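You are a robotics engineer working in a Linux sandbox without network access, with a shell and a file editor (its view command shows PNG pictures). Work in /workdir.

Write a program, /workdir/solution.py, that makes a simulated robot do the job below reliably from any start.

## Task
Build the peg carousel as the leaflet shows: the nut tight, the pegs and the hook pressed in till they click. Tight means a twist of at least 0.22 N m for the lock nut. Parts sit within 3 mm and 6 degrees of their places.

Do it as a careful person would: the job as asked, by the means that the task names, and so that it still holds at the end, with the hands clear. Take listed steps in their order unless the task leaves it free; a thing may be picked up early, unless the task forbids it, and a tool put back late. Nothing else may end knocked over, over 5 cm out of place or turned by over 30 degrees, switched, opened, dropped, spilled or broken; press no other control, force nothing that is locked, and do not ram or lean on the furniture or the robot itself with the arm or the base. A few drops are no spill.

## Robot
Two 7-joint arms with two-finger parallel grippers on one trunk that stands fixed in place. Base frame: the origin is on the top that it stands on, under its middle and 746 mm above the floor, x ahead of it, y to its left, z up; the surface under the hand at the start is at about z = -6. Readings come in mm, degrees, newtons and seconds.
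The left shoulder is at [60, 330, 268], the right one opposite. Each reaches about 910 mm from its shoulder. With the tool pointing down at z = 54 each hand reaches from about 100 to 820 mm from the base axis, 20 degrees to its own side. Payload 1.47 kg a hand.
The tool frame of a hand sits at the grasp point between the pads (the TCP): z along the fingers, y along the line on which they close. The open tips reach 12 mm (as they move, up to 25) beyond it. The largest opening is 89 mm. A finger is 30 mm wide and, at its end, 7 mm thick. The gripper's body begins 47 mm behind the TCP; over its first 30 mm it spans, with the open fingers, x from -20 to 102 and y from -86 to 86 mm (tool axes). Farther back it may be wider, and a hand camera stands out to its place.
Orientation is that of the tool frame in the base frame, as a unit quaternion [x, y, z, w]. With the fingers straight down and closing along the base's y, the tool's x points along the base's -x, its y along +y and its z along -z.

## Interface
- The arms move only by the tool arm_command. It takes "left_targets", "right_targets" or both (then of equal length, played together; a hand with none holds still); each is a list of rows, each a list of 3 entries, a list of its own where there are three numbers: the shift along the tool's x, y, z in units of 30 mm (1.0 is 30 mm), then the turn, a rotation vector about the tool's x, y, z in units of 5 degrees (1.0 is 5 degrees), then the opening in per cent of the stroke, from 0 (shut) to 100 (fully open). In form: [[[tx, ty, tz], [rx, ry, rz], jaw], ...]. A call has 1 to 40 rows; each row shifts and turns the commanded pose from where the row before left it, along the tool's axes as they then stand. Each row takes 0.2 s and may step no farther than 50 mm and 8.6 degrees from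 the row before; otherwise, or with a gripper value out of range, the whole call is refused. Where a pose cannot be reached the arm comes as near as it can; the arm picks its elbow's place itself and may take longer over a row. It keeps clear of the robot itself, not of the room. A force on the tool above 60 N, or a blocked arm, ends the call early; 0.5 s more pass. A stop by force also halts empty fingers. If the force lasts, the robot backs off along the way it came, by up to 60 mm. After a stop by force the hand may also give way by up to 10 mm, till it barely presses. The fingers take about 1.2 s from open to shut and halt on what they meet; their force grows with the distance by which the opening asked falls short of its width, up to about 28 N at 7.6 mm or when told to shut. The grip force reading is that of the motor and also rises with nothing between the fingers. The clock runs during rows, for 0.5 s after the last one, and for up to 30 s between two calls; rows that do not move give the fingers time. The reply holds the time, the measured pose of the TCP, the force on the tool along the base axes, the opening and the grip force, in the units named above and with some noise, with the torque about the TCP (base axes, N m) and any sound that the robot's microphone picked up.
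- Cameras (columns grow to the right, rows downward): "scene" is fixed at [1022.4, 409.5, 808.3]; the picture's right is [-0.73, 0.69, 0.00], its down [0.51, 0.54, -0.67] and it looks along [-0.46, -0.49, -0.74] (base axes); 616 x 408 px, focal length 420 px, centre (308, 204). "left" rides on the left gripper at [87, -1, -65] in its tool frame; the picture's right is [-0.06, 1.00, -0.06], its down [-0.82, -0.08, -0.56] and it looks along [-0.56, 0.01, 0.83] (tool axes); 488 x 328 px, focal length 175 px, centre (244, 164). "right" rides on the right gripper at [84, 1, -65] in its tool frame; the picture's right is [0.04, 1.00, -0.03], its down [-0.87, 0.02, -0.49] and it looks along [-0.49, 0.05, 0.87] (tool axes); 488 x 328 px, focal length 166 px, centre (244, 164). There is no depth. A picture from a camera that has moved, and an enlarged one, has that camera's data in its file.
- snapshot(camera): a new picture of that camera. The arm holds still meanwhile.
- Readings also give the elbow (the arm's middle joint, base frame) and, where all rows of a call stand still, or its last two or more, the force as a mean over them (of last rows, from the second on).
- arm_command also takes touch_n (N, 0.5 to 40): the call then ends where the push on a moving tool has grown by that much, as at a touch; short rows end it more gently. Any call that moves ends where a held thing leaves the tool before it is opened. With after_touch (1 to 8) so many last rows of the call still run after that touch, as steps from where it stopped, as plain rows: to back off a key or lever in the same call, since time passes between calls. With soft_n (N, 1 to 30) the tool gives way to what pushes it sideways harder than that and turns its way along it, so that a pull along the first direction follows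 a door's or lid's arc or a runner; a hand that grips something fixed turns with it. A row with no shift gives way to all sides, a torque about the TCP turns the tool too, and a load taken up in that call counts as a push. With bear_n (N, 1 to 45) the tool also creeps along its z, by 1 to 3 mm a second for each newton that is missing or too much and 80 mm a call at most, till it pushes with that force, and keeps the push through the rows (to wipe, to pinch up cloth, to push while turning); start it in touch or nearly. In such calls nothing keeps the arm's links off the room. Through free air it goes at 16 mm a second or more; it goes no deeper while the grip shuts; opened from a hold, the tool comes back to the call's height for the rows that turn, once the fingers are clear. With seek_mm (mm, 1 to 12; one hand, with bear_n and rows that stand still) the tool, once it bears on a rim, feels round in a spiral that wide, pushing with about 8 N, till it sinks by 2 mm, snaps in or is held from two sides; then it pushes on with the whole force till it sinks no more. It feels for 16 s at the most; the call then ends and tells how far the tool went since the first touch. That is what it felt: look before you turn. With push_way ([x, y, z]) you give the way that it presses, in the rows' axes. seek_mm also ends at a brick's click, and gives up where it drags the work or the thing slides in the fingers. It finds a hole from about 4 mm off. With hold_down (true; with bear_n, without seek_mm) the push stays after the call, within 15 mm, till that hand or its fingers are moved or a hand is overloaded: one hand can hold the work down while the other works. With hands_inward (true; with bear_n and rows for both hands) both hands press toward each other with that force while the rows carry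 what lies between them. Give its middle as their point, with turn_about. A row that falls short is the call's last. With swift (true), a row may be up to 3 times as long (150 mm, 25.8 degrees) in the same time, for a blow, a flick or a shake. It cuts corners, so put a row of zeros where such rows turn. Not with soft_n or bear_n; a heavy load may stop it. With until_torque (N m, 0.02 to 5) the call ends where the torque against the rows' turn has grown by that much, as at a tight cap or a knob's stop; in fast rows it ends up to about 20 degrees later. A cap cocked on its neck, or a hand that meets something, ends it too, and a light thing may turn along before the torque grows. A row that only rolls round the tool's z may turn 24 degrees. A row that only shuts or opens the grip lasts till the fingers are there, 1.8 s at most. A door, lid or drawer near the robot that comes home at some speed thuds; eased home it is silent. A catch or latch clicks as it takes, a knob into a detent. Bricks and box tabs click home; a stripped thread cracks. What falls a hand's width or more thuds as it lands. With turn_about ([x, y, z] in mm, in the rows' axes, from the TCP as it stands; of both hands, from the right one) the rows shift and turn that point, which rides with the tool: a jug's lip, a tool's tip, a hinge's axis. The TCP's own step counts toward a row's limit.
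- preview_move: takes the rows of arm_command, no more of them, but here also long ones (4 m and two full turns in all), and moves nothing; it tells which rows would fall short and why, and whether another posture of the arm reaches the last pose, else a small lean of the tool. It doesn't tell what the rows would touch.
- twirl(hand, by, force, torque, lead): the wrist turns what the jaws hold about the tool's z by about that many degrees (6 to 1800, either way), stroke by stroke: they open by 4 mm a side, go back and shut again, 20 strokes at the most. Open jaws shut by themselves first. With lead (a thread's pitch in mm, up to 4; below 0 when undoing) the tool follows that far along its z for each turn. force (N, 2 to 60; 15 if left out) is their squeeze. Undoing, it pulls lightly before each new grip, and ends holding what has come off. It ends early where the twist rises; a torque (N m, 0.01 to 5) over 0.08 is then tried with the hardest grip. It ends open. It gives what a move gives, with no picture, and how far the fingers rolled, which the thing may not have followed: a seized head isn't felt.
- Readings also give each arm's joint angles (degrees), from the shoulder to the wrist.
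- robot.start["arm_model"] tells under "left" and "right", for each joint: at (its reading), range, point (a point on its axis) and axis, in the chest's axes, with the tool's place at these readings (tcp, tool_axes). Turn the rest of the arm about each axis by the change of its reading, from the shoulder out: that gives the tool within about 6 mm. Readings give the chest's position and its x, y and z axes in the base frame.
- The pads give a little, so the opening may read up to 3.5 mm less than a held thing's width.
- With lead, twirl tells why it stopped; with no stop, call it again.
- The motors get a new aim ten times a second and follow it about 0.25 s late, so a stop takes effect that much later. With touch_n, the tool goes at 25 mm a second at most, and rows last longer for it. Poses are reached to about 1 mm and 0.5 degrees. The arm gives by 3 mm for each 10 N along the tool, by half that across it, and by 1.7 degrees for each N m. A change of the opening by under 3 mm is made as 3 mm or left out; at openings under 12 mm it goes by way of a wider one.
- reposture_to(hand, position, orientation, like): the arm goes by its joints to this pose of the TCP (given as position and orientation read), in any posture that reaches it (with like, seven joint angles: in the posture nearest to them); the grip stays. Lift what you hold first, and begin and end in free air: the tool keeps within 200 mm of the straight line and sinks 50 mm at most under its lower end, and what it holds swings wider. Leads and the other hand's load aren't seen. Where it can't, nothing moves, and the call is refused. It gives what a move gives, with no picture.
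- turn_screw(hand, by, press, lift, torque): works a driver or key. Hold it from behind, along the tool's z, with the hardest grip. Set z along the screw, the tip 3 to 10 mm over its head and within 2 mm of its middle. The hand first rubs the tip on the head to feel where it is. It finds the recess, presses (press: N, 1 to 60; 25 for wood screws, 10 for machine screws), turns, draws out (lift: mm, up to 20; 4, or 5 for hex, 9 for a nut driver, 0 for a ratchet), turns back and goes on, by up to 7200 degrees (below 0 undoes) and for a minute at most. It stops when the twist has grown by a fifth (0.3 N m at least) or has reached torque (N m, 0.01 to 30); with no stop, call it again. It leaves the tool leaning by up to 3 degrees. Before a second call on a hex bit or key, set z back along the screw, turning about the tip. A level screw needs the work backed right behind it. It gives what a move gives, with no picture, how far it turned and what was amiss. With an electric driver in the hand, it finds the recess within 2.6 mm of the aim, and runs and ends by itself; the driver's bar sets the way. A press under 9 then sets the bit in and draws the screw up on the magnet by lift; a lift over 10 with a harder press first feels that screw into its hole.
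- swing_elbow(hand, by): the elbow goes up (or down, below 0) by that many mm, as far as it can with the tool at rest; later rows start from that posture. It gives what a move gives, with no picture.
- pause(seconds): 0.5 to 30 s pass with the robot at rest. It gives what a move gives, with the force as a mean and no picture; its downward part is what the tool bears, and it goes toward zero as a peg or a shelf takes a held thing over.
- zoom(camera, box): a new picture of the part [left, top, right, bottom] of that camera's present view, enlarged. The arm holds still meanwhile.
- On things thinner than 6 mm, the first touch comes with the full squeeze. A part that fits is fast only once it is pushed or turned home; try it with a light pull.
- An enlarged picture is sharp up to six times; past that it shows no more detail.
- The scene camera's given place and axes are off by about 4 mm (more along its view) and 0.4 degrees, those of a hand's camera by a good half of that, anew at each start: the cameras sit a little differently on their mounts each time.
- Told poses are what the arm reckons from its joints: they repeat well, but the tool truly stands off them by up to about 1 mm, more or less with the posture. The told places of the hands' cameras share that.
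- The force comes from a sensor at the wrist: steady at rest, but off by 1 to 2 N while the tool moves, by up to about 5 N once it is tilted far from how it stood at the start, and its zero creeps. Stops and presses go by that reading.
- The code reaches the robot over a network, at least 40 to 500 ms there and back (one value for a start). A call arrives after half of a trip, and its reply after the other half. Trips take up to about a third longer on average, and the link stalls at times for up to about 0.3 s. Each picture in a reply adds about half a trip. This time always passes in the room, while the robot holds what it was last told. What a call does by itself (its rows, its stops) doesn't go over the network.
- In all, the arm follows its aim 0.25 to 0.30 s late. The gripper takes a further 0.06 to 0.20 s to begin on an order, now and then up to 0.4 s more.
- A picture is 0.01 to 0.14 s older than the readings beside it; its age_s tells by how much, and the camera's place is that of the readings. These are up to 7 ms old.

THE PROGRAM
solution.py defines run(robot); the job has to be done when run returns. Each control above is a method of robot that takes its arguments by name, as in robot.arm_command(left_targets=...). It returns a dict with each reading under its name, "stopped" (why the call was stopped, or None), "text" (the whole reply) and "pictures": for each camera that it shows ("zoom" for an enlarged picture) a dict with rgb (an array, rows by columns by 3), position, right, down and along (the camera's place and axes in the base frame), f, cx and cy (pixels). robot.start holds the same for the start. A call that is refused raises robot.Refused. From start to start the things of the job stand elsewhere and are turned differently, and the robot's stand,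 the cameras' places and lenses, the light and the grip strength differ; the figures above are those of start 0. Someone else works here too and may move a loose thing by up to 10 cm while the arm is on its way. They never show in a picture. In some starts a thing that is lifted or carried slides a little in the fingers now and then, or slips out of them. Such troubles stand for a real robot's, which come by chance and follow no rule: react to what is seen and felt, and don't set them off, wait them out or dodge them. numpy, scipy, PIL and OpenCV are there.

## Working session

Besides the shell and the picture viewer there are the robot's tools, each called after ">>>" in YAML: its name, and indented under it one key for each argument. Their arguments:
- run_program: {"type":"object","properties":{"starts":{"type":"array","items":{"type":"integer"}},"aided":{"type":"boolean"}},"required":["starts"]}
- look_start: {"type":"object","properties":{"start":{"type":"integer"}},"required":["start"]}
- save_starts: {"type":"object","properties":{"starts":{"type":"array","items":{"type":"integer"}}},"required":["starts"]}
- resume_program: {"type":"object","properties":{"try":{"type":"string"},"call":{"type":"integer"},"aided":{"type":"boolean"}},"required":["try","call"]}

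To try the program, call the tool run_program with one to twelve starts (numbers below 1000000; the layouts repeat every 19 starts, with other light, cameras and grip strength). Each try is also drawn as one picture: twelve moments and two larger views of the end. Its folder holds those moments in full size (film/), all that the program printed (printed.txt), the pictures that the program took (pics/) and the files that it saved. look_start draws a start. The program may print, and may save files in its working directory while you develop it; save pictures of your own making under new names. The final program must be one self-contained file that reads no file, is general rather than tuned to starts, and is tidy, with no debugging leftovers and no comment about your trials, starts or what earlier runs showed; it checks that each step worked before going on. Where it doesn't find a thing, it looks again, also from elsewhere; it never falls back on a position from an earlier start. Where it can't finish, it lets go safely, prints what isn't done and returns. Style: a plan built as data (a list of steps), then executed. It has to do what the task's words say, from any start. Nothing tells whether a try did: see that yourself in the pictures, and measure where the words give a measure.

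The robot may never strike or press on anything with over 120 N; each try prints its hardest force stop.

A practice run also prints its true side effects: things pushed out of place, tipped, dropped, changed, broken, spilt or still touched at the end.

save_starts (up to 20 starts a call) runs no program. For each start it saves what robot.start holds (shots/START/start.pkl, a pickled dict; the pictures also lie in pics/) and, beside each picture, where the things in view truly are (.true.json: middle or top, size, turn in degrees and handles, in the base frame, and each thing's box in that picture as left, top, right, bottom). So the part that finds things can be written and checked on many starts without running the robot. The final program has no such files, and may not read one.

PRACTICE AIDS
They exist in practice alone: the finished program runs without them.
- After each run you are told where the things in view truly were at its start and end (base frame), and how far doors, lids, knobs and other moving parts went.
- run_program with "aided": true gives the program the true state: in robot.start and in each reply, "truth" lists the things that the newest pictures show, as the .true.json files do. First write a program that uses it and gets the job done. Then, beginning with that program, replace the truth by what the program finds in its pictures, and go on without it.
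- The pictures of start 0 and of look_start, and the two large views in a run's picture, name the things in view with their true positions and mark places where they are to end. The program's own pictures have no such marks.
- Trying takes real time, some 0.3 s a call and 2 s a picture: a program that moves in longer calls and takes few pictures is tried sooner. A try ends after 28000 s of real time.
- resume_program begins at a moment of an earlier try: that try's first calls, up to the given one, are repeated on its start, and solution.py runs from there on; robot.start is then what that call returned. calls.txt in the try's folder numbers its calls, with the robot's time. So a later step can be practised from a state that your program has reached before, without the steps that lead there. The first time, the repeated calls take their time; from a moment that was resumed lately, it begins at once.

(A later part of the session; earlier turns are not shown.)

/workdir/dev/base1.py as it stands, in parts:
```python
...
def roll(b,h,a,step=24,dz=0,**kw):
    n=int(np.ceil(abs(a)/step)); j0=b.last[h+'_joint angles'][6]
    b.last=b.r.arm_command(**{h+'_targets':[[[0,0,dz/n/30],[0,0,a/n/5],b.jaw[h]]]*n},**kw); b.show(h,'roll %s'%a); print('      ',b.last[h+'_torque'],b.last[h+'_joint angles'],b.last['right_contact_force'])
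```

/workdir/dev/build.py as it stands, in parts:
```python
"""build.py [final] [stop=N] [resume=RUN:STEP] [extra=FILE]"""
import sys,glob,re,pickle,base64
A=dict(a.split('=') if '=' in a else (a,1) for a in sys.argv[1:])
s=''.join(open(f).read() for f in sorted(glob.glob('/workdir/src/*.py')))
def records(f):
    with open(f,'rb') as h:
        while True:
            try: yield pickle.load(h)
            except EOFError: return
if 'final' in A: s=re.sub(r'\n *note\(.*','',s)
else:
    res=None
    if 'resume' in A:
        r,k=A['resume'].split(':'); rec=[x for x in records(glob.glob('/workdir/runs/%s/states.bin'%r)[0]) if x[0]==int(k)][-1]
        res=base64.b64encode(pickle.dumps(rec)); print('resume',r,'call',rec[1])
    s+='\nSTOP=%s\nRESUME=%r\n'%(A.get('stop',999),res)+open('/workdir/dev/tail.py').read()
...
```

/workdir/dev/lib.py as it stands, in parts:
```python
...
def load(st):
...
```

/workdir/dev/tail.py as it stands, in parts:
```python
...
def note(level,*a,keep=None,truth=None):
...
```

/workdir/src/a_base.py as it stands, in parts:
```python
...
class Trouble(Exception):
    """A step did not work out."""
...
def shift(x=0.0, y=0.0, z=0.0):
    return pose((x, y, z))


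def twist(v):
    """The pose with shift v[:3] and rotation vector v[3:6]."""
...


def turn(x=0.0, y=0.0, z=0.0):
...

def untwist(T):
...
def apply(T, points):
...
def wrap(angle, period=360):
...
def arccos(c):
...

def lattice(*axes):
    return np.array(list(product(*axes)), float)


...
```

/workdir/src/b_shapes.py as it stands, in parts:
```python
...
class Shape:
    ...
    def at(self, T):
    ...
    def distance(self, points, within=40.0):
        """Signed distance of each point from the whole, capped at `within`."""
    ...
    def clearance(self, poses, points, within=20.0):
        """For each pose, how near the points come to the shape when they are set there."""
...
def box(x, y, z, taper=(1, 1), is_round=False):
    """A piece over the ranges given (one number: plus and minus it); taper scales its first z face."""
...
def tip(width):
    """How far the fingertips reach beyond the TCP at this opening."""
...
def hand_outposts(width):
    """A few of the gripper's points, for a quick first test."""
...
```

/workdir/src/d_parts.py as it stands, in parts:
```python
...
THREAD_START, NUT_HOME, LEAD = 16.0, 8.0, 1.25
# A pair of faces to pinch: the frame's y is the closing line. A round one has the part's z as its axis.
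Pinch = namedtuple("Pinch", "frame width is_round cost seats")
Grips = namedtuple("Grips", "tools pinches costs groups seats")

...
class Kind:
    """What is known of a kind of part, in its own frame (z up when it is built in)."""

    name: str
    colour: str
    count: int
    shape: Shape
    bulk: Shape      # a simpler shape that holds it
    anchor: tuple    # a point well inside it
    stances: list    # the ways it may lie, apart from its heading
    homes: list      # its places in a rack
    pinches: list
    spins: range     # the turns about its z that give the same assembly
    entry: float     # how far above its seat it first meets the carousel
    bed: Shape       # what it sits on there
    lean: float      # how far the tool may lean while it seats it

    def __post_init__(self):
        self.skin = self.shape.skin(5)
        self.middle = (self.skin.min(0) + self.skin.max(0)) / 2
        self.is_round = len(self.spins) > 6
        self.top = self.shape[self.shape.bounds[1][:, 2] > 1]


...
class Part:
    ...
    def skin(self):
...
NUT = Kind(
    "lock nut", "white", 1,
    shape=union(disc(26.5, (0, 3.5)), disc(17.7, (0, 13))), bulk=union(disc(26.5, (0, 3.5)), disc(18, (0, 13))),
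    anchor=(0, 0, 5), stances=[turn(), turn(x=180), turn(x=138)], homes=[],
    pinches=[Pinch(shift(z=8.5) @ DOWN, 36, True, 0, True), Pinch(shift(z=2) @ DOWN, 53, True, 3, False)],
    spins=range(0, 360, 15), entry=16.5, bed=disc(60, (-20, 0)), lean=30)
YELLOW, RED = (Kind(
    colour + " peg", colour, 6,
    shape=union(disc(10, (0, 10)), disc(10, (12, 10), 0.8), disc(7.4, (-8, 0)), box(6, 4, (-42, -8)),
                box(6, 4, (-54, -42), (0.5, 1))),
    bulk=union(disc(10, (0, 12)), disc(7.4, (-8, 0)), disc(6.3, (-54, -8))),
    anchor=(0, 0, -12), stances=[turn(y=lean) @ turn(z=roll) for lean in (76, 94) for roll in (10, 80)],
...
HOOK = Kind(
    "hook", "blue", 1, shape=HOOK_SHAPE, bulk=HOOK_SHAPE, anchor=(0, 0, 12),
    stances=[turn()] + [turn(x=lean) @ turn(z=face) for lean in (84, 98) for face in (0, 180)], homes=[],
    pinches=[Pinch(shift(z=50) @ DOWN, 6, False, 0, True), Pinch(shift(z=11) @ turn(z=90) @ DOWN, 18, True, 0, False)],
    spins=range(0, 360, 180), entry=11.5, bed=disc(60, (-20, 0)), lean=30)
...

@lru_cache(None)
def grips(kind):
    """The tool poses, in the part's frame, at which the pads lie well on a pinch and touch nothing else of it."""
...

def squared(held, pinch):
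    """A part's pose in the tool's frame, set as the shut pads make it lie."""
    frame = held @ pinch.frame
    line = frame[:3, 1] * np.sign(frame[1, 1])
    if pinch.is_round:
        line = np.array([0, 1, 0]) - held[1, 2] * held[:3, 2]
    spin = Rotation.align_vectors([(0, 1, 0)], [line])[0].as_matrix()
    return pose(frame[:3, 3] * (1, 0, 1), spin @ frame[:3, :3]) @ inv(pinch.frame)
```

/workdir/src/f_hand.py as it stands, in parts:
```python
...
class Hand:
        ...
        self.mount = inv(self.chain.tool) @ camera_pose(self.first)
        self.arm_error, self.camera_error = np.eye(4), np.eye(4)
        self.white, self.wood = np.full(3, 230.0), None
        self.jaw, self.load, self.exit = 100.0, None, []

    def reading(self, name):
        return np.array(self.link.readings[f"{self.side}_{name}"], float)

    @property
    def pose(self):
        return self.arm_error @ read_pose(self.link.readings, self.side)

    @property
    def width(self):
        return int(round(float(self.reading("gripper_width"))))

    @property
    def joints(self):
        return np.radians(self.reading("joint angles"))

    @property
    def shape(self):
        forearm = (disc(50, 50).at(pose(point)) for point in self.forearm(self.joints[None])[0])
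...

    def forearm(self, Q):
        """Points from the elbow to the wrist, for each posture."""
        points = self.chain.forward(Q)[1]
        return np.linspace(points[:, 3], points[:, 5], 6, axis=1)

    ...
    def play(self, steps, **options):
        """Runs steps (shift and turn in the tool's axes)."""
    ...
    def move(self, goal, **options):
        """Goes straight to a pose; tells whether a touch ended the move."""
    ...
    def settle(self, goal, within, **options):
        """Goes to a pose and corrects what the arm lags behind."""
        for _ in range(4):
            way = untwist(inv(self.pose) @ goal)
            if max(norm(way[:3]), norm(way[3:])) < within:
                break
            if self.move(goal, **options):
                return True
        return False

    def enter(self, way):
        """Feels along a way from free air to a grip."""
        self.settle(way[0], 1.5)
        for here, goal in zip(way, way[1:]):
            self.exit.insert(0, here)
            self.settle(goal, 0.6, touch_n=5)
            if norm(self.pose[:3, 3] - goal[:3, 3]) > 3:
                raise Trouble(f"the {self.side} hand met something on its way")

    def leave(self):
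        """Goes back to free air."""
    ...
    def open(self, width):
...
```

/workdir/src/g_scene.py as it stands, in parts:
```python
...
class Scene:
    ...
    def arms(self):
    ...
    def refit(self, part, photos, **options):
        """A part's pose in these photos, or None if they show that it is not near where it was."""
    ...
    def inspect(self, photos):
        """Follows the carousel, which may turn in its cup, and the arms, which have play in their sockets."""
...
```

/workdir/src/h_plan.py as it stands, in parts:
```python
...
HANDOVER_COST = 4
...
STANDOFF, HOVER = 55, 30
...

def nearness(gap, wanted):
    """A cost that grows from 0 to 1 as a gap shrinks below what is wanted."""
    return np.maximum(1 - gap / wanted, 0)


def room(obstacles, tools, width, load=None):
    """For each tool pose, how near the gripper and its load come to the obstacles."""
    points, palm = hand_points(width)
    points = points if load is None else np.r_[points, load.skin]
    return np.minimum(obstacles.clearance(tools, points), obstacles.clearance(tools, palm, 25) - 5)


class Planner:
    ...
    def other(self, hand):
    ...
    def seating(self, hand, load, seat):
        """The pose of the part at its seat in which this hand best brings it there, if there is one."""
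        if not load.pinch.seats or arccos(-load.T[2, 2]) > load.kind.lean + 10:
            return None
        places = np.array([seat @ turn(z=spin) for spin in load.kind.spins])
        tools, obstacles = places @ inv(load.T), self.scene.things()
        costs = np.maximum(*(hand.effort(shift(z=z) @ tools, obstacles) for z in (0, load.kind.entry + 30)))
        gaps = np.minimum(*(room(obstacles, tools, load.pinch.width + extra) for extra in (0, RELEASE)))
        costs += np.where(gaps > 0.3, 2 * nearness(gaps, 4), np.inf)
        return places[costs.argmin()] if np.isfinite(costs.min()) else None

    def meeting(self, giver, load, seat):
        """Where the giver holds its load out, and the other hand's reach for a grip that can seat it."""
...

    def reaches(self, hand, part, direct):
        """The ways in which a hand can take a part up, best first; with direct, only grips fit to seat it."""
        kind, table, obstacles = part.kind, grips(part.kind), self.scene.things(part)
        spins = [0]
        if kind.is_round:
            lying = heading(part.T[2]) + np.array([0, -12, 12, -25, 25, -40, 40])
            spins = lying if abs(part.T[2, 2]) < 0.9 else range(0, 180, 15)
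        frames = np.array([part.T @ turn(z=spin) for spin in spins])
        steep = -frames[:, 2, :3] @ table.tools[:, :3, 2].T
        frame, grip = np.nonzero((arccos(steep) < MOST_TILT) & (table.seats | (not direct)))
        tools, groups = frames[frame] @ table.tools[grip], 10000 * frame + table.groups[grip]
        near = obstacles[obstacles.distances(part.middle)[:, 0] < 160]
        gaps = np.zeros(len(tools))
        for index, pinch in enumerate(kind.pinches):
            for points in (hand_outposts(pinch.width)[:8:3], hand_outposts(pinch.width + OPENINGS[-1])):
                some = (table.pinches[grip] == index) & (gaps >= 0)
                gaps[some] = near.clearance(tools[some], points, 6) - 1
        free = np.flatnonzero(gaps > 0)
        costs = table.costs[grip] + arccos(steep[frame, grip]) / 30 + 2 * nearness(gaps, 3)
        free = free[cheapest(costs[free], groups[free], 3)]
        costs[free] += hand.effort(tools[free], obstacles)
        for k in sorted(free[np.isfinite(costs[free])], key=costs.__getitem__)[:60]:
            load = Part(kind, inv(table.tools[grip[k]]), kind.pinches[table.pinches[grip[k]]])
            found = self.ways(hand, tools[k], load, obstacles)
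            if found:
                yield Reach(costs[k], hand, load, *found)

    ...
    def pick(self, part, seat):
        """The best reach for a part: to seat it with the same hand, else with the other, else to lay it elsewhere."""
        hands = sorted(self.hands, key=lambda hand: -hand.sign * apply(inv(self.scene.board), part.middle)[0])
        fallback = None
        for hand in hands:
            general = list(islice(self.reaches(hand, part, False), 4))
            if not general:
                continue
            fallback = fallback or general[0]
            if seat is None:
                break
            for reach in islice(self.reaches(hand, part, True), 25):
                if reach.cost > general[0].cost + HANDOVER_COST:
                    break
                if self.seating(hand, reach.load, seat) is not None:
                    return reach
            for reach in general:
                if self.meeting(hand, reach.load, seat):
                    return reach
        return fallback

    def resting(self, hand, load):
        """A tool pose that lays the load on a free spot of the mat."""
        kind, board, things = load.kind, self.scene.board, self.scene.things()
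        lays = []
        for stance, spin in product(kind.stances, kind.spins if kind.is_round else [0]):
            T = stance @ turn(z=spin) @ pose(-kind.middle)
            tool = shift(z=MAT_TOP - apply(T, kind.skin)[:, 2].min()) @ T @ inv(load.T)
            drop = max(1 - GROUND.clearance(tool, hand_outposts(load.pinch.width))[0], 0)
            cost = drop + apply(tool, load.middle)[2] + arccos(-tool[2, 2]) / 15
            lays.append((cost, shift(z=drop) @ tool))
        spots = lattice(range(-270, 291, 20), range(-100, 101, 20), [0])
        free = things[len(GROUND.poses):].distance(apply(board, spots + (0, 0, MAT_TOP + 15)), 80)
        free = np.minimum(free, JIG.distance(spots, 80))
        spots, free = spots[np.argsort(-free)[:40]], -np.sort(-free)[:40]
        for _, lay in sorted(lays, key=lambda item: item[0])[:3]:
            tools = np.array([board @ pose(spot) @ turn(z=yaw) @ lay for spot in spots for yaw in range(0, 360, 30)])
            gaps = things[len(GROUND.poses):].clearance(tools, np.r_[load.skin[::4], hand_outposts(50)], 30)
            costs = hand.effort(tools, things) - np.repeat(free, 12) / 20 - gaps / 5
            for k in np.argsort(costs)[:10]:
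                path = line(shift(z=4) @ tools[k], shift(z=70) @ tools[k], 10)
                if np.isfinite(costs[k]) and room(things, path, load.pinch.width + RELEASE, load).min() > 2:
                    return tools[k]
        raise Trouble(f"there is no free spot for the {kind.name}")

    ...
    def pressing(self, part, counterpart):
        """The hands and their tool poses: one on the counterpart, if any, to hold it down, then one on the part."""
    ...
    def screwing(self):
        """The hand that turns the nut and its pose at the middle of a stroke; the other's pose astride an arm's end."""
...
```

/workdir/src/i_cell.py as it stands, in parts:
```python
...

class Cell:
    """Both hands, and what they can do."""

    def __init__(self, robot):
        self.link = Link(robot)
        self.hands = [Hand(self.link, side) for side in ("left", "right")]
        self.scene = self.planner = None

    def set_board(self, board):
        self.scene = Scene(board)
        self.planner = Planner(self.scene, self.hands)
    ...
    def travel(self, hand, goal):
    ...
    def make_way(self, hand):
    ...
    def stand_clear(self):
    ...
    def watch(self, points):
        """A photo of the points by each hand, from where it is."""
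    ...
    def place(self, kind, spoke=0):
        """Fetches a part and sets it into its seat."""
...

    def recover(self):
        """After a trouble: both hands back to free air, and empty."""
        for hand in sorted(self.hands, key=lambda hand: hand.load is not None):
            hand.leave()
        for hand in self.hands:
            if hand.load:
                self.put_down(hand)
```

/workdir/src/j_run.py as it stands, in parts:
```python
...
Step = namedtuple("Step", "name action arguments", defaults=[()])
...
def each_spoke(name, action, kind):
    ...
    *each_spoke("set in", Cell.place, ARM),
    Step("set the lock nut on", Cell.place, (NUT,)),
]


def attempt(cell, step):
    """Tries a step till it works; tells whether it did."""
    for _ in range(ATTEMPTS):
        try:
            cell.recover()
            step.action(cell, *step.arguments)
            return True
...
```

```bash
cd /workdir && export OMP_NUM_THREADS=1 OPENBLAS_NUM_THREADS=1; python - <<'E'
s=open('src/d_parts.py').read()
a=s.index("@lru_cache(None)\ndef grips"); b=s.index("def squared")
s=s[:a]+'''def pad_places(kind, pinch):
    """Pitch, side and depth of the fingertips at which the pads lie on a pinch alone, and what they cover of it."""
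    plane = lattice(range(-22, 23), [pinch.width / 2 - 0.5], range(-32, 33))
    faces = plane[kind.shape.distance(apply(pinch.frame, plane)) < 0]
    whole = apply(inv(pinch.frame), kind.shape.skin(2))
    for pitch in range(0, 360, 15):
        (face_x, _, face_z), (x, y, z) = (apply(turn(y=-pitch), points).T for points in (faces, whole))
        wide = np.abs(y) > pinch.width / 2 + 0.8
        for side, depth in product(range(-20, 21, 4), (-14, -8, -4, -1.5, 0, 1.3, 2.6, 4, 6, 8, 11, 14)):
            on = (np.abs(face_x - side) < 14.5) & (face_z < depth - 0.5) & (face_z > depth - 39)
            if on.sum() < 13 or (wide & (np.abs(x - side) < 18) & (z < depth + 1.5)).any() or z.min() < depth - 62:
                continue
            if not pinch.is_round or min(faces[on, 0].max(), -faces[on, 0].min()) >= 2:
                yield pitch, side, depth, on.sum(), abs(face_x[on].mean() - side) + 0.4 * (depth - face_z[on].mean())


@lru_cache(None)
def grips(kind):
    """All tool poses that hold a part, in its frame; which of them can seat it, and which can pass it on."""
    out, first = [], kind.pinches[0]
    wanted = box(16, first.width / 2 + 15, (-70, 3)).at(first.frame)
    for index, pinch in enumerate(kind.pinches):
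        places, outposts = list(pad_places(kind, pinch)), hand_outposts(pinch.width)
        plenty = min(170, max(place[3] for place in places))
        for (pitch, side, depth, area, off), flip in product(places, (0, 1)):
            tool = pinch.frame @ turn(y=pitch) @ shift(side, 0, depth - tip(pinch.width)) @ turn(z=180 * flip)
            seats = (index == 0 and abs(wrap(pitch)) <= kind.lean and area > 0.5 * plenty
                     and kind.bed.clearance(tool, outposts)[0] > 1.2)
            passes = wanted.clearance(tool, outposts)[0] > 3
            if area > 0.3 * plenty:
                cost = pinch.cost + 4 * nearness(area, plenty) + 0.05 * off
                out.append((tool, index, cost, 1000 * index + pitch + flip, seats, passes))
    return Grips(*(np.array(column) for column in zip(*out)))


'''+s[b:]
s=s.replace('"frame width is_round cost seats"','"frame width is_round cost"').replace('costs groups seats"','costs groups seats passes"')
import re
s=re.sub(r'(Pinch\((?:[^()]|\([^()]*\))*?, (?:True|False), [\d.]+), (?:True|False)\)',r'\1)',s)
s=s.replace("    pinches: list\n","    pinches: list    # the first is the one to seat it by\n")
open('src/d_parts.py','w').write(s)
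s=open('src/h_plan.py').read()
a=s.index("def nearness"); b=s.index("def room")
near=s[a:b]; s=s[:a]+s[b:]
s=s.replace("not load.pinch.seats","load.pinch is not load.kind.pinches[0]")
s=s.replace('''    def reaches(self, hand, part, direct):
        """The ways in which a hand can take a part up, best first; with direct, only grips fit to seat it."""''','''    def reaches(self, hand, part, allowed=True):
        """The ways in which a hand can take a part up with the grips allowed, best first."""''').replace("(table.seats | (not direct))","allowed")
a=s.index("        fallback = None\n"); b=s.index("    def resting")
s=s[:a]+'''        table, fallback = grips(part.kind), None
        for hand in hands:
            best = next(self.reaches(hand, part), None)
            fallback = fallback or best
            if best and seat is None:
                break
            if best:
                direct = next((reach for reach in islice(self.reaches(hand, part, table.seats), 25)
                               if self.seating(hand, reach.load, seat) is not None), None)
                if direct and direct.cost < best.cost + HANDOVER_COST:
                    return direct
                passed = next((reach for reach in islice(self.reaches(hand, part, table.passes), 5)
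                               if self.meeting(hand, reach.load, seat)), None)
                if passed or direct:
                    return passed or direct
        return fallback

'''+s[b:]
open('src/h_plan.py','w').write(s)
s=open('src/a_base.py').read()
s=s.replace("def lattice(",near+"def lattice(")
open('src/a_base.py','w').write(s)
E
grep -n "Pinch(" src/d_parts.py; timeout 550 python tmp/p1.py
```

```text
67:    pinches=[Pinch(shift(16, 0, 4) @ DOWN, 12, False, 0),
68:             Pinch(shift(EYES[1], 0, 4) @ DOWN, 25, True, 0.5),
69:             Pinch(shift(EYES[0], 0, 4) @ DOWN, 25, True, 3),
70:             Pinch(shift(88, 0, 4) @ turn(x=90), 8, False, 0)],
76:    pinches=[Pinch(shift(z=8.5) @ DOWN, 36, True, 0), Pinch(shift(z=2) @ DOWN, 53, True, 3)],
85:    pinches=[Pinch(shift(z=5) @ DOWN, 20, True, 0), Pinch(shift(z=-30) @ DOWN, 8, True, 0),
86:             Pinch(shift(z=-21) @ turn(x=90), 66, False, 2)],
93:    pinches=[Pinch(shift(z=50) @ DOWN, 6, False, 0), Pinch(shift(z=11) @ turn(z=90) @ DOWN, 18, True, 0)],
0 17s a:rD w12 t2 c0.7 0s | a:rD w12 t8 c0.6 0s | a:rRELAY w12 t1 c1.8 1s | a:rD w12 t17 c2.8 0s | l:lD w36 t2 c0.3 1s | y:lH w8 t27 c4.4 2s | y:lH w8 t24 c4.2 2s | r*:lD w20 t0 c2.0 0s | r*:lD w20 t0 c2.0 0s | r*:rD w20 t0 c2.0 2s | h:lH w18 t5 c0.4 2s
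1 14s a:rD w12 t5 c0.6 0s | a:rD w12 t8 c0.6 0s | a:rD w12 t2 c0.3 0s | l:lD w36 t0 c0.3 0s | y*:lD w20 t0 c2.0 1s | y:lRELAY w66 t6 c3.1 1s | y:lH w8 t6 c0.7 2s | MOVE-red peg | MOVE-hook | y:lH w8 t7 c1.7 4s | r*:lD w20 t0 c2.0 0s | r:lH w8 t12 c0.6 1s | r:lH w8 t25 c1.7 1s
2 12s a*:rD w12 t0 c2.0 0s | a:rD w12 t2 c0.4 0s | a:rD w12 t8 c0.6 0s | l:lD w36 t0 c1.0 0s | y*:lD w20 t0 c2.0 1s | y*:lD w20 t0 c2.1 1s | y*:lD w20 t0 c2.0 1s | y*:lD w20 t0 c2.0 1s | y*:lD w20 t0 c2.0 1s | y:lH w8 t15 c1.8 2s | r*:lD w20 t0 c2.0 1s | r*:lD w20 t0 c2.1 0s | r*:lD w20 t0 c2.1 0s | r:lRELAY w20 t5 c0.8 1s | r:lH w8 t16 c1.2 2s | MOVE-hook | r:lRELAY w20 t7 c0.8 1s
3 15s a:rD w12 t3 c0.7 0s | a:rD w12 t8 c1.2 0s | a:rD w12 t15 c2.1 0s | l:rD w36 t0 c0.3 0s | y*:lD w20 t0 c2.0 1s | y:lH w8 t16 c1.6 2s | y:lD w20 t38 c3.9 1s | y:lH w8 t24 c1.5 2s | r*:lD w20 t0 c2.0 0s | MOVE-hook | r:lH w8 t40 c4.0 4s | FAIL red peg[[154.0, 23.0, -48.0]]
4 12s a:rD w12 t3 c0.8 0s | a:rD w12 t8 c1.3 0s | a:rD w12 t9 c0.6 0s | l:lD w36 t0 c0.3 0s | y:lRELAY w20 t25 c1.5 1s | y:lH w8 t25 c3.6 2s | r*:lD w20 t0 c2.0 1s | r:lH w8 t5 c0.6 1s | r:lRELAY w66 t5 c3.3 1s | FAIL hook[[310.0, -97.0, -53.0]]
5 13s a:rD w12 t23 c2.7 0s | a:rD w12 t8 c0.7 0s | a:rRELAY w12 t0 c2.5 0s | a:rD w12 t11 c0.9 0s | l:lD w36 t0 c0.3 0s | y*:lD w20 t0 c2.0 1s | y*:lD w20 t0 c2.0 1s | MOVE-red peg | MOVE-hook | y:lH w8 t5 c0.5 5s | r:lH w8 t25 c3.0 1s | r:lH w8 t5 c0.8 1s
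6 11s a:rD w12 t4 c2.9 0s | a:rH w8 t8 c0.8 1s | a:rD w12 t8 c0.9 0s | a:rD w12 t8 c0.7 0s | a:rH w25 t0 c5.9 1s | l:rD w36 t20 c0.9 0s | y:lH w8 t8 c0.9 1s | r:lRELAY w66 t7 c2.9 1s | h:lH w18 t23 c4.0 1s
7 12s a:rD w12 t8 c0.7 0s | a:lD w12 t33 c3.4 0s | a:rD w12 t15 c0.9 0s | FAIL arm[[-360.0, -104.0, -57.0]] | l:lD w36 t1 c0.7 1s | y*:lD w20 t0 c2.0 1s | y*:lD w20 t0 c2.1 1s | y*:lD w20 t0 c2.1 1s | y*:lD w20 t0 c2.1 1s | y*:lD w20 t0 c2.1 1s | y*:lD w20 t0 c2.1 1s | r*:lD w20 t0 c2.0 1s | r*:lD w20 t0 c2.1 0s | r*:lD w20 t0 c2.1 0s | r*:lD w20 t0 c2.1 0s | r:lH w8 t16 c3.6 3s | MOVE-hook | r:lH w8 t3 c0.5 2s
9 14s a:rD w12 t8 c0.6 0s | a:rD w12 t8 c0.6 0s | a:lH w8 t6 c0.8 1s | a:rH w25 t4 c2.5 1s | l:lD w36 t18 c0.9 0s | y*:lD w20 t0 c2.0 1s | y:lH w8 t5 c0.5 1s | y:lRELAY w66 t4 c5.1 1s | y:lH w8 t2 c1.6 1s | r*:lD w20 t0 c2.0 0s | r*:lD w20 t0 c2.0 0s | r*:lD w20 t0 c2.0 0s | r:lH w8 t23 c3.0 2s | h:lH w18 t3 c0.7 1s
11 29s a:rD w12 t3 c0.5 0s | a:rD w12 t3 c0.6 0s | a:rD w12 t29 c3.2 1s | a:rD w12 t3 c0.7 0s | a:rRELAY w25 t30 c7.1 0s | a:rD w12 t8 c0.7 0s | MOVE-red peg | MOVE-red peg | MOVE-yellow peg | FAIL lock nut[[148.0, 11.0, -52.0]] | y:lH w8 t7 c0.6 2s | y:lH w8 t24 c1.7 1s | r*:rD w20 t0 c2.1 2s | r:lRELAY w20 t9 c1.1 1s | FAIL hook[[197.0, -101.0, -52.0]]
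12 11s a:rD w12 t13 c0.7 0s | l:lD w36 t0 c0.3 0s | y:lH w8 t5 c0.5 1s | MOVE-hook | y:lRELAY w20 t2 c0.5 2s | y:lH w8 t4 c0.7 1s | r:lH w8 t26 c2.7 1s
13 9s a:rD w12 t2 c0.9 0s | a:rD w12 t4 c0.5 0s | a:rH w8 t3 c0.8 1s | a:rD w12 t1 c0.3 0s | l:lD w36 t1 c0.4 0s | y*:lD w20 t0 c2.0 1s | y*:lD w20 t0 c2.0 1s | y*:lD w20 t0 c2.1 0s | y*:lD w20 t0 c2.0 1s | y:lH w8 t3 c2.3 2s | r*:lD w20 t0 c2.0 0s | r*:lD w20 t0 c2.1 0s | r*:lD w20 t0 c2.0 0s | r*:lD w20 t0 c2.0 0s | r*:lD w20 t0 c2.1 0s | r:lH w8 t25 c3.1 1s | FAIL hook[[246.0, -128.0, -53.0]]
14 12s a:rD w12 t1 c0.5 0s | a:rRELAY w12 t15 c0.9 0s | a:rD w12 t12 c1.3 0s | a:rD w12 t2 c0.5 0s | l:lD w36 t24 c1.0 0s | y*:lD w20 t0 c2.1 1s | y*:lD w20 t0 c2.1 1s | y*:lD w20 t0 c2.1 0s | y:lRELAY w66 t11 c3.1 1s | y:lH w8 t10 c0.9 1s | r*:lD w20 t0 c2.1 0s | r*:lD w20 t0 c2.2 0s | r*:lD w20 t0 c2.2 0s | r*:lD w20 t0 c2.2 0s | r:lRELAY w8 t4 c0.5 3s | r:lH w8 t0 c0.5 1s | h:lH w18 t4 c0.6 1s
18 12s a:rD w12 t4 c0.7 0s | a:rD w12 t8 c1.0 0s | a:rD w12 t1 c0.4 0s | l:lD w36 t0 c0.7 0s | y*:lD w20 t0 c2.0 1s | MOVE-red peg | y:lH w8 t32 c4.5 4s | r*:lD w20 t0 c2.0 0s | r:lH w8 t15 c2.1 1s | r:lRELAY w66 t8 c3.5 0s | h:lH w18 t5 c0.4 1s
```

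```bash
cd /workdir && python dev/build.py stop=4
```

```text
1692 lines
```

>>> run_program:
  starts: [0]
  aided: true

```text
start 0: the program ran to its end; ended at 124 s after 85 calls; force stops 0; side effects: none; picture: runs/014_start0/film.png
truly, at the start (base frame, mm): carousel arm middle [629.0, -293.0, 20.0], turned 86.0 degrees; carousel arm middle [657.0, -101.0, 11.0], turned 84.0 degrees; carousel arm middle [572.0, -192.0, 19.0], turned -118.0 degrees; carousel arm middle [503.0, -284.0, 20.0], turned 86.0 degrees; carousel arm middle [374.0, -357.0, 0.0], turned 136.0 degrees; carousel arm middle [538.0, -400.0, 5.0], turned -3.0 degrees; hanging peg middle [704.0, 224.0, 8.0], turned 49.0 degrees; hanging peg middle [548.0, 209.0, 45.0], turned 79.0 degrees; hanging peg middle [635.0, 237.0, 14.0], turned -80.0 degrees; hanging peg middle [552.0, 257.0, 45.0], turned 139.0 degrees; hanging peg middle [598.0, 253.0, 45.0], turned 70.0 degrees; hanging peg middle [502.0, 212.0, 45.0], turned 84.0 degrees; hanging peg middle [506.0, 260.0, 45.0], turned -81.0 degrees; hanging peg middle [453.0, 168.0, 45.0], turned 89.0 degrees; hanging peg middle [594.0, 205.0, 45.0], turned 45.0 degrees; hanging peg middle [545.0, 161.0, 45.0], turned -171.0 degrees
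truly, at the end (base frame, mm): carousel arm middle [548.0, 34.0, 62.0], turned 86.0 degrees; carousel arm middle [657.0, -101.0, 11.0], turned 84.0 degrees; carousel arm middle [572.0, -192.0, 19.0], turned -118.0 degrees; carousel arm middle [503.0, -284.0, 20.0], turned 86.0 degrees; carousel arm middle [374.0, -357.0, 0.0], turned 136.0 degrees; carousel arm middle [538.0, -400.0, 5.0], turned -3.0 degrees; hanging peg middle [704.0, 224.0, 8.0], turned 49.0 degrees; hanging peg middle [548.0, 209.0, 45.0], turned 79.0 degrees; hanging peg middle [635.0, 237.0, 14.0], turned -80.0 degrees; hanging peg middle [552.0, 257.0, 45.0], turned 139.0 degrees; hanging peg middle [598.0, 253.0, 45.0], turned 70.0 degrees; hanging peg middle [502.0, 212.0, 45.0], turned 84.0 degrees; hanging peg middle [506.0, 260.0, 45.0], turned -81.0 degrees; hanging peg middle [453.0, 168.0, 45.0], turned 89.0 degrees; hanging peg middle [594.0, 205.0, 45.0], turned 45.0 degrees; hanging peg middle [545.0, 161.0, 45.0], turned -171.0 degrees
end 122 s 85 calls
```

```bash
cd /workdir; cut -c1-210 runs/014_start0/log.txt
```

```text
   0    0   ==== STEP 0 find the hub t 0.00
   0    1   hub spotted 0.93 [542.0 -40.0 66.0]
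   4    2       repost l 0  [605.2 260.8 328.7] F [0.30 -0.20 0.20] Tz 0.00 w 88.80 J [-7, 21, -1, 77, 35, 94, 67]  
   8    3       repost r 0  [607.7 -342.6 325.5] F [0.40 0.90 0.30] Tz 0.05 w 88.80 J [-15, 26, -1, 70, 33, 101, 62]  
   8    3   ==== STEP 1 measure the hub t 10.50
   9    4       repost l 0  [551.7 38.7 195.3] F [-0.10 -0.50 0.20] Tz 0.02 w 88.80 J [17, 16, 2, 107, 41, 55, 78]  
  10    5     sighting 0.95
  11    6       repost l 0  [533.3 -64.8 170.0] F [0.10 -0.60 -0.10] Tz -0.01 w 88.80 J [40, 31, -1, 83, 1, 65, 111]  
  12    7     sighting 1.00
  14    8       repost l 0  [467.7 18.1 184.8] F [0.70 -0.50 0.10] Tz -0.03 w 88.80 J [32, -3, 5, 144, 3, 3, -3]  
  15    9     sighting 1.00
  17   10       repost l 0  [565.0 -26.9 170.8] F [0.10 -0.10 0.10] Tz -0.01 w 88.80 J [35, 31, 0, 82, 0, 65, -112]  
  18   11     sighting 1.00
  22   12       repost l 0  [605.0 260.2 329.1] F [0.70 -0.70 0.00] Tz -0.05 w 88.80 J [-8, 21, 0, 77, 35, 94, 68]  
  23   13     sighting 0.91
  24   14       repost r 0  [544.5 -122.2 191.8] F [-0.30 1.00 0.10] Tz -0.03 w 88.80 J [9, 9, 1, 117, 43, 55, 73]  
  25   15     sighting 0.94
  26   16       repost r 0  [539.3 -18.1 170.0] F [0.40 0.50 0.30] Tz 0.02 w 88.80 J [31, 22, 1, 97, 0, 60, 112]  
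  26   17     sighting 1.00
  29   18       repost r 0  [464.8 -85.2 186.8] F [-0.30 0.30 1.30] Tz -0.05 w 88.80 J [30, -11, 0, 152, 1, 3, 0]  
  29   19     sighting 1.00
  32   20       repost r 0  [558.4 -54.6 169.8] F [0.10 0.30 -0.30] Tz 0.01 w 88.80 J [26, 22, 2, 97, -1, 60, -111]  
  32   21     sighting 1.00
  36   22       repost r 0  [607.2 -342.5 325.5] F [0.40 0.60 0.10] Tz 0.04 w 88.80 J [-17, 26, 1, 70, 33, 100, 63]  
  37   23     sighting 0.95
  37   23   calibrated [542.3 -39.3 65.6 85.9 -0.26 0.58 0.04 -0.11 0.06 1.25 -0.04 0.07 0.02 0.26 -0.58 -0.04 -0.38 -0.80 -7.27 0.08 -0.18 0.09] 0.46
  37   23   ==== STEP 2 find the parts t 44.50
  39   24       repost l 0  [559.3 175.4 294.7] F [0.40 -0.50 -0.40] Tz -0.01 w 88.80 J [15, -2, 8, 113, -21, 56, 64]  
  42   29       repost l 0  [438.4 59.2 256.6] F [0.50 0.20 0.00] Tz -0.09 w 88.80 J [41, -17, 4, 141, -56, 39, 46]  
  47   34       repost l 0  [428.8 352.1 191.5] F [0.20 -0.30 -0.10] Tz 0.00 w 88.80 J [-12, -21, -2, 147, 28, 50, 88]  
  51   39       repost l 0  [634.2 108.3 273.9] F [0.60 -0.80 0.10] Tz -0.01 w 88.80 J [19, 24, 1, 78, 0, 72, -9]  
  55   44       repost l 0  [605.7 260.5 329.1] F [0.00 -1.10 0.50] Tz 0.00 w 88.80 J [-9, 21, 1, 77, 35, 94, 68]  
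  57   45       repost r 0  [442.7 -192.6 317.7] F [-0.10 -0.50 0.10] Tz 0.01 w 88.80 J [26, -17, 2, 122, -18, 72, 125]  
  62   50       repost r 0  [667.8 -349.6 242.4] F [0.40 0.30 -0.40] Tz 0.02 w 88.80 J [-5, 38, 2, 59, 3, 91, 26]  
  66   55       repost r 0  [584.4 -62.4 220.5] F [-0.90 -1.00 -0.60] Tz 0.15 w 88.80 J [48, 45, -5, 64, -42, 100, 62]  
  70   60       repost r 0  [390.4 -459.6 194.8] F [0.00 0.40 0.50] Tz -0.02 w 88.80 J [-31, -19, -2, 143, 26, 59, 71]  
  72   64   survey ((-30, 420), (-205, 240)) #0
  73   64     try hook 0.69 [240.0 -130.0 -49.0] 6 0.81 714
  73   64     try arm 0.29 [42.0 -97.0 -37.0] 7 0.21 886
  74   64     try arm 0.23 [9.00 -118.0 -46.0] 8 0.47 831
  74   64     try arm 0.22 [-12.0 -130.0 -55.0] 4 0.47 831
  74   64     try arm 0.19 [33.0 -112.0 -7.00] 12 0.22 796
  75   64     try yellow peg 0.86 [282.0 -136.0 -52.0] 4 0.80 480
  75   64     try yellow peg 0.45 [294.0 -70.0 -52.0] 8 0.84 322
  75   64     try lock nut 0.56 [111.0 -127.0 -49.0] 2 0.93 452
  75   64   survey ((-460, 30), (-205, 240)) #1
  76   64     try arm 0.90 [-166.0 -34.0 -37.0] 12 0.87 1045
  76   64     try arm 0.88 [-358.0 -40.0 -67.0] 2 0.83 1073
  77   64     try arm 0.85 [-37.0 -121.0 -52.0] 7 0.80 1031
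  77   64     try arm 0.78 [-316.0 158.0 -61.0] 7 0.85 1029
  77   64   found [6, 1, 6, 6, 1]
  77   64   ==== STEP 3 set in arm 1 t 81.10
  78   64   take arm [-247.3 -105.2 -45.2] right cost 1.60 w 12 28 tilt 15.00 2 1 truth [-0.77 0.22 -0.42]
  84   65       repost r 0  [627.9 -304.0 116.4] F [-0.20 -0.50 -0.60] Tz 0.02 w 88.80 J [10, 27, -3, 98, -15, 57, 110]  
  86   66       arm_co r 1  [628.6 -303.2 116.7] F [0.10 -0.30 -0.20] Tz 0.01 w 27.70 J   
  87   67     refit arm 0.94 282 [1.20 0.66 -0.00 -0.00 0.00 0.04] #2
  87   68       arm_co r 1  [628.4 -301.5 116.7] F [0.00 -0.20 -0.40] Tz 0.01 w 27.70 J   
  90   69       arm_co r 2 {'touch_n': 5} [626.7 -320.0 49.1] F [0.00 -0.20 -0.30] Tz 0.02 w 27.70 J   
  93   70       arm_co r 1  [626.7 -319.7 49.5] F [-0.20 -0.20 -0.10] Tz 0.02 w 12.00 J   
  98   71       arm_co r 2 {'touch_n': 14} [626.9 -319.3 119.3] F [-0.10 -0.40 -0.80] Tz 0.00 w 12.00 J   
 100   72       arm_co r 1  [626.4 -319.9 155.3] F [-0.30 -0.50 -1.10] Tz 0.01 w 12.00 J   
 103   73       repost r 0  [546.8 5.40 155.8] F [0.10 -0.10 -0.60] Tz 0.01 w 12.00 J [39, 35, -1, 78, -10, 76, 135]  
 105   74       arm_co r 1  [544.9 8.00 124.2] F [-0.20 -0.40 -0.40] Tz 0.02 w 12.00 J   
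 106   76     refit arm 0.85 317 [-0.05 0.05 0.05 0.00 0.00 -0.22] #3
 107   76     hub 0.99 187 [0.12 0.07 0.00 -0.00 -0.00 0.00]
 108   77       arm_co r 1 {'touch_n': 4} [544.8 7.50 109.6] F [0.20 -0.30 -0.60] Tz 0.01 w 12.00 J   
 110   78       arm_co r 1 {'touch_n': 4} [544.7 6.20 109.3] F [-0.20 -0.20 0.00] Tz 0.02 w 12.00 J   
 112   79       arm_co r 1 {'touch_n': 4} [545.1 7.20 108.4] F [0.00 -0.20 -0.40] Tz 0.01 w 12.00 J   
 113   80       arm_co r 1 {'touch_n': 4} [545.0 7.10 109.4] F [0.10 -0.30 -0.60] Tz 0.00 w 12.00 J   
 116   81       arm_co r 1 {'touch_n': 4} [545.5 6.80 91.5] F [-0.30 0.00 1.50] Tz 0.01 w 12.00 J   
 116   81   lowered 0.43 [-0.01 -0.18] [-0.30 0.00 1.50]
 119   82       arm_co r 1  [545.5 7.00 90.2] F [0.10 -0.30 -0.30] Tz 0.01 w 19.90 J   
 121   83       arm_co r 2 {'touch_n': 14} [544.8 6.40 136.1] F [-0.20 -0.10 -0.30] Tz 0.02 w 19.90 J   
 122   85     refit arm 0.95 498 [0.20 -0.21 0.53 -0.01 0.37 -0.10] #4
 122   85     hub 0.99 216 [0.84 -0.02 0.00 0.00 -0.00 0.13]
 122   85     refit arm 0.94 482 [-0.49 -0.20 -0.00 0.00 0.00 -0.26] #5
```

```bash
cd /workdir && python - <<'E'
s=open('src/i_cell.py').read()
s=s.replace('''    def recover(self):''','''    def tighten(self):
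        """One hand keeps the carousel from turning while the other screws the nut down and twists it tight."""
        scene, nut = self.scene, self.scene.built[NUT, 0]
        hand, middle, astride = self.planner.screwing()
        helper = self.planner.other(hand)
        note(1, 'screwing', hand.side, arccos(-astride[2, 2]), apply(inv(scene.board), astride[:3, 3]))
        self.make_way(hand)
        self.travel(hand, shift(z=HOVER) @ middle @ turn(z=-NUT_STROKE / 2))
        self.travel(helper, astride @ shift(z=-STANDOFF))
        helper.open(38)
        helper.enter([helper.pose, astride])
        helper.open(26.5)
        hand.exit, met = [hand.pose], False
        left = (nut.T[2, 3] - scene.hub[2, 3] - NUT_HOME) / LEAD * 360
        while not met and left > -900:
            start = middle @ turn(z=-NUT_STROKE / 2)
            hand.open(46)
            hand.roll(-NUT_STROKE / 2 - untwist(inv(middle) @ hand.pose)[5], 24)
            hand.settle(start, 0.7, touch_n=5)
            hand.open(0)
            if abs(hand.width - 35) > 3:
                raise Trouble("the fingers do not hold the nut by its knob")
            met = hand.roll(NUT_STROKE, 24 if left > 2 * NUT_STROKE else 6, bear_n=3, until_torque=0.12)
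            left -= NUT_STROKE
            middle[2, 3] = hand.pose[2, 3]
            note(1, 'stroke', left, middle[2, 3] - scene.hub[2, 3] - 5 - tip(36), helper.reading('contact_force'))
        tight = hand.roll(40, 1, until_torque=0.28)
        note(1, 'tight', tight, helper.reading('contact_force'))
        hand.open(46)
        helper.open(38)
        hand.exit = [shift(z=HOVER) @ hand.pose]
        self.stand_clear()
        photos = self.watch(apply(scene.hub, lattice((-120, 120), (-120, 120), [0])))
        nut.T = scene.hub @ shift(z=NUT_HOME + 1)
        scene.inspect(photos)
        T = scene.refit(nut, photos, slack=(1, 1, 6, 0.1, 0.1, 0.1))
        if T is not None:
            nut.T = T
        if not tight or nut.T[2, 3] - scene.hub[2, 3] > NUT_HOME + 2:
            raise Trouble("the nut is not down and tight")

    def press(self, kind, spoke=0):
        """Presses a part in with the fingertips till it clicks. Outer pegs would tip the carousel: it is held down."""
        scene, part = self.scene, self.scene.built[kind, spoke]
        if part.clicked:
            return
        stands = self.planner.pressing(part, scene.built[YELLOW, (spoke + 3) % 6] if kind is RED else None)
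        if len(stands) == 1:
            self.make_way(stands[0][0])
        else:
            self.stand_clear()
        planned = [rest.T for _, rest, _ in stands]
        for hand, _, tool in stands:
            self.travel(hand, shift(z=HOVER + 45 * (kind is HOOK)) @ tool)
            hand.open(22 * (kind is HOOK))
        scene.inspect(self.watch(np.concatenate([arm.skin for arm in scene.arms.values()])))
        clicks = self.link.clicks
        for (hand, rest, tool), before in zip(stands, planned):
            tool = pose(rest.T[:3, 3] - before[:3, 3]) @ tool
            hand.enter([hand.pose, shift(z=2) @ tool])
            hand.open(0)
            hand.move(shift(z=-4) @ tool, touch_n=3)
            if rest is not part:
                hand.play(np.zeros((3, 6)), bear_n=14, hold_down=True, push_way=(hand.plumb @ tool[:3, :3]).tolist())
        for force in (16, 28, 40):
            hand.move(pose(45 * hand.plumb) @ hand.pose, touch_n=force)
            note(1, 'pressed', force, (hand.pose - tool)[:3, 3], [h.reading('contact_force') for h in self.hands])
            part.clicked = self.link.clicks > clicks
            if part.clicked:
                break
        hand.open(22 * (kind is HOOK))
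        for hand, _, _ in reversed(stands):
            hand.leave()
        if not part.clicked:
            raise Trouble(f"the {kind.name} did not click")

    def recover(self):''')
s=s.replace('''

class Cell:''','''NUT_STROKE = 240


class Cell:''')
open('src/i_cell.py','w').write(s)
s=open('src/f_hand.py').read()
s=s.replace('''    def enter(self, way):''','''    def roll(self, angle, pace, **options):
        """Turns about the tool's z, by at most so many degrees a row."""
        count = int(np.ceil(abs(angle) / pace))
        return count > 0 and self.play([(0, 0, 0, 0, 0, angle / count)] * count, **options)

    def enter(self, way):''')
s=s.replace('''    def forearm(self, Q):''','''    @property
    def plumb(self):
        """The way to push for a force straight down: under load the arm gives way outward."""
        inward = (self.shoulder - self.pose[:3, 3]) * (1, 1, 0)
        return 0.27 * inward / norm(inward) - (0, 0, 0.96)

    def forearm(self, Q):''')
s=s.replace('''        for _ in range(4):
            way = untwist(inv(self.pose) @ goal)
            if max(norm(way[:3]), norm(way[3:])) < within:
                break
            if self.move(goal, **options):''','''        for _ in range(4):
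            way = untwist(inv(self.pose) @ goal)
            if max(norm(way[:3]), norm(way[3:])) < within:
                break
            if self.move(goal if norm(way) > 3 else self.pose @ twist(0.7 * way), **options):''')
open('src/f_hand.py','w').write(s)
s=open('src/j_run.py').read()
s=s.replace('''(NUT,)),
''','''(NUT,)),
    Step("tighten the lock nut", Cell.tighten),
    *each_spoke("set in", Cell.place, YELLOW),
    *each_spoke("press in", Cell.press, YELLOW),
    *each_spoke("set in", Cell.place, RED),
    *each_spoke("press in", Cell.press, RED),
    Step("set the hook on", Cell.place, (HOOK,)),
    Step("press the hook in", Cell.press, (HOOK,)),
    Step("take the hands away", Cell.stand_clear),
''')
open('src/j_run.py','w').write(s)
E
python dev/build.py stop=10
```

```text
1788 lines
```

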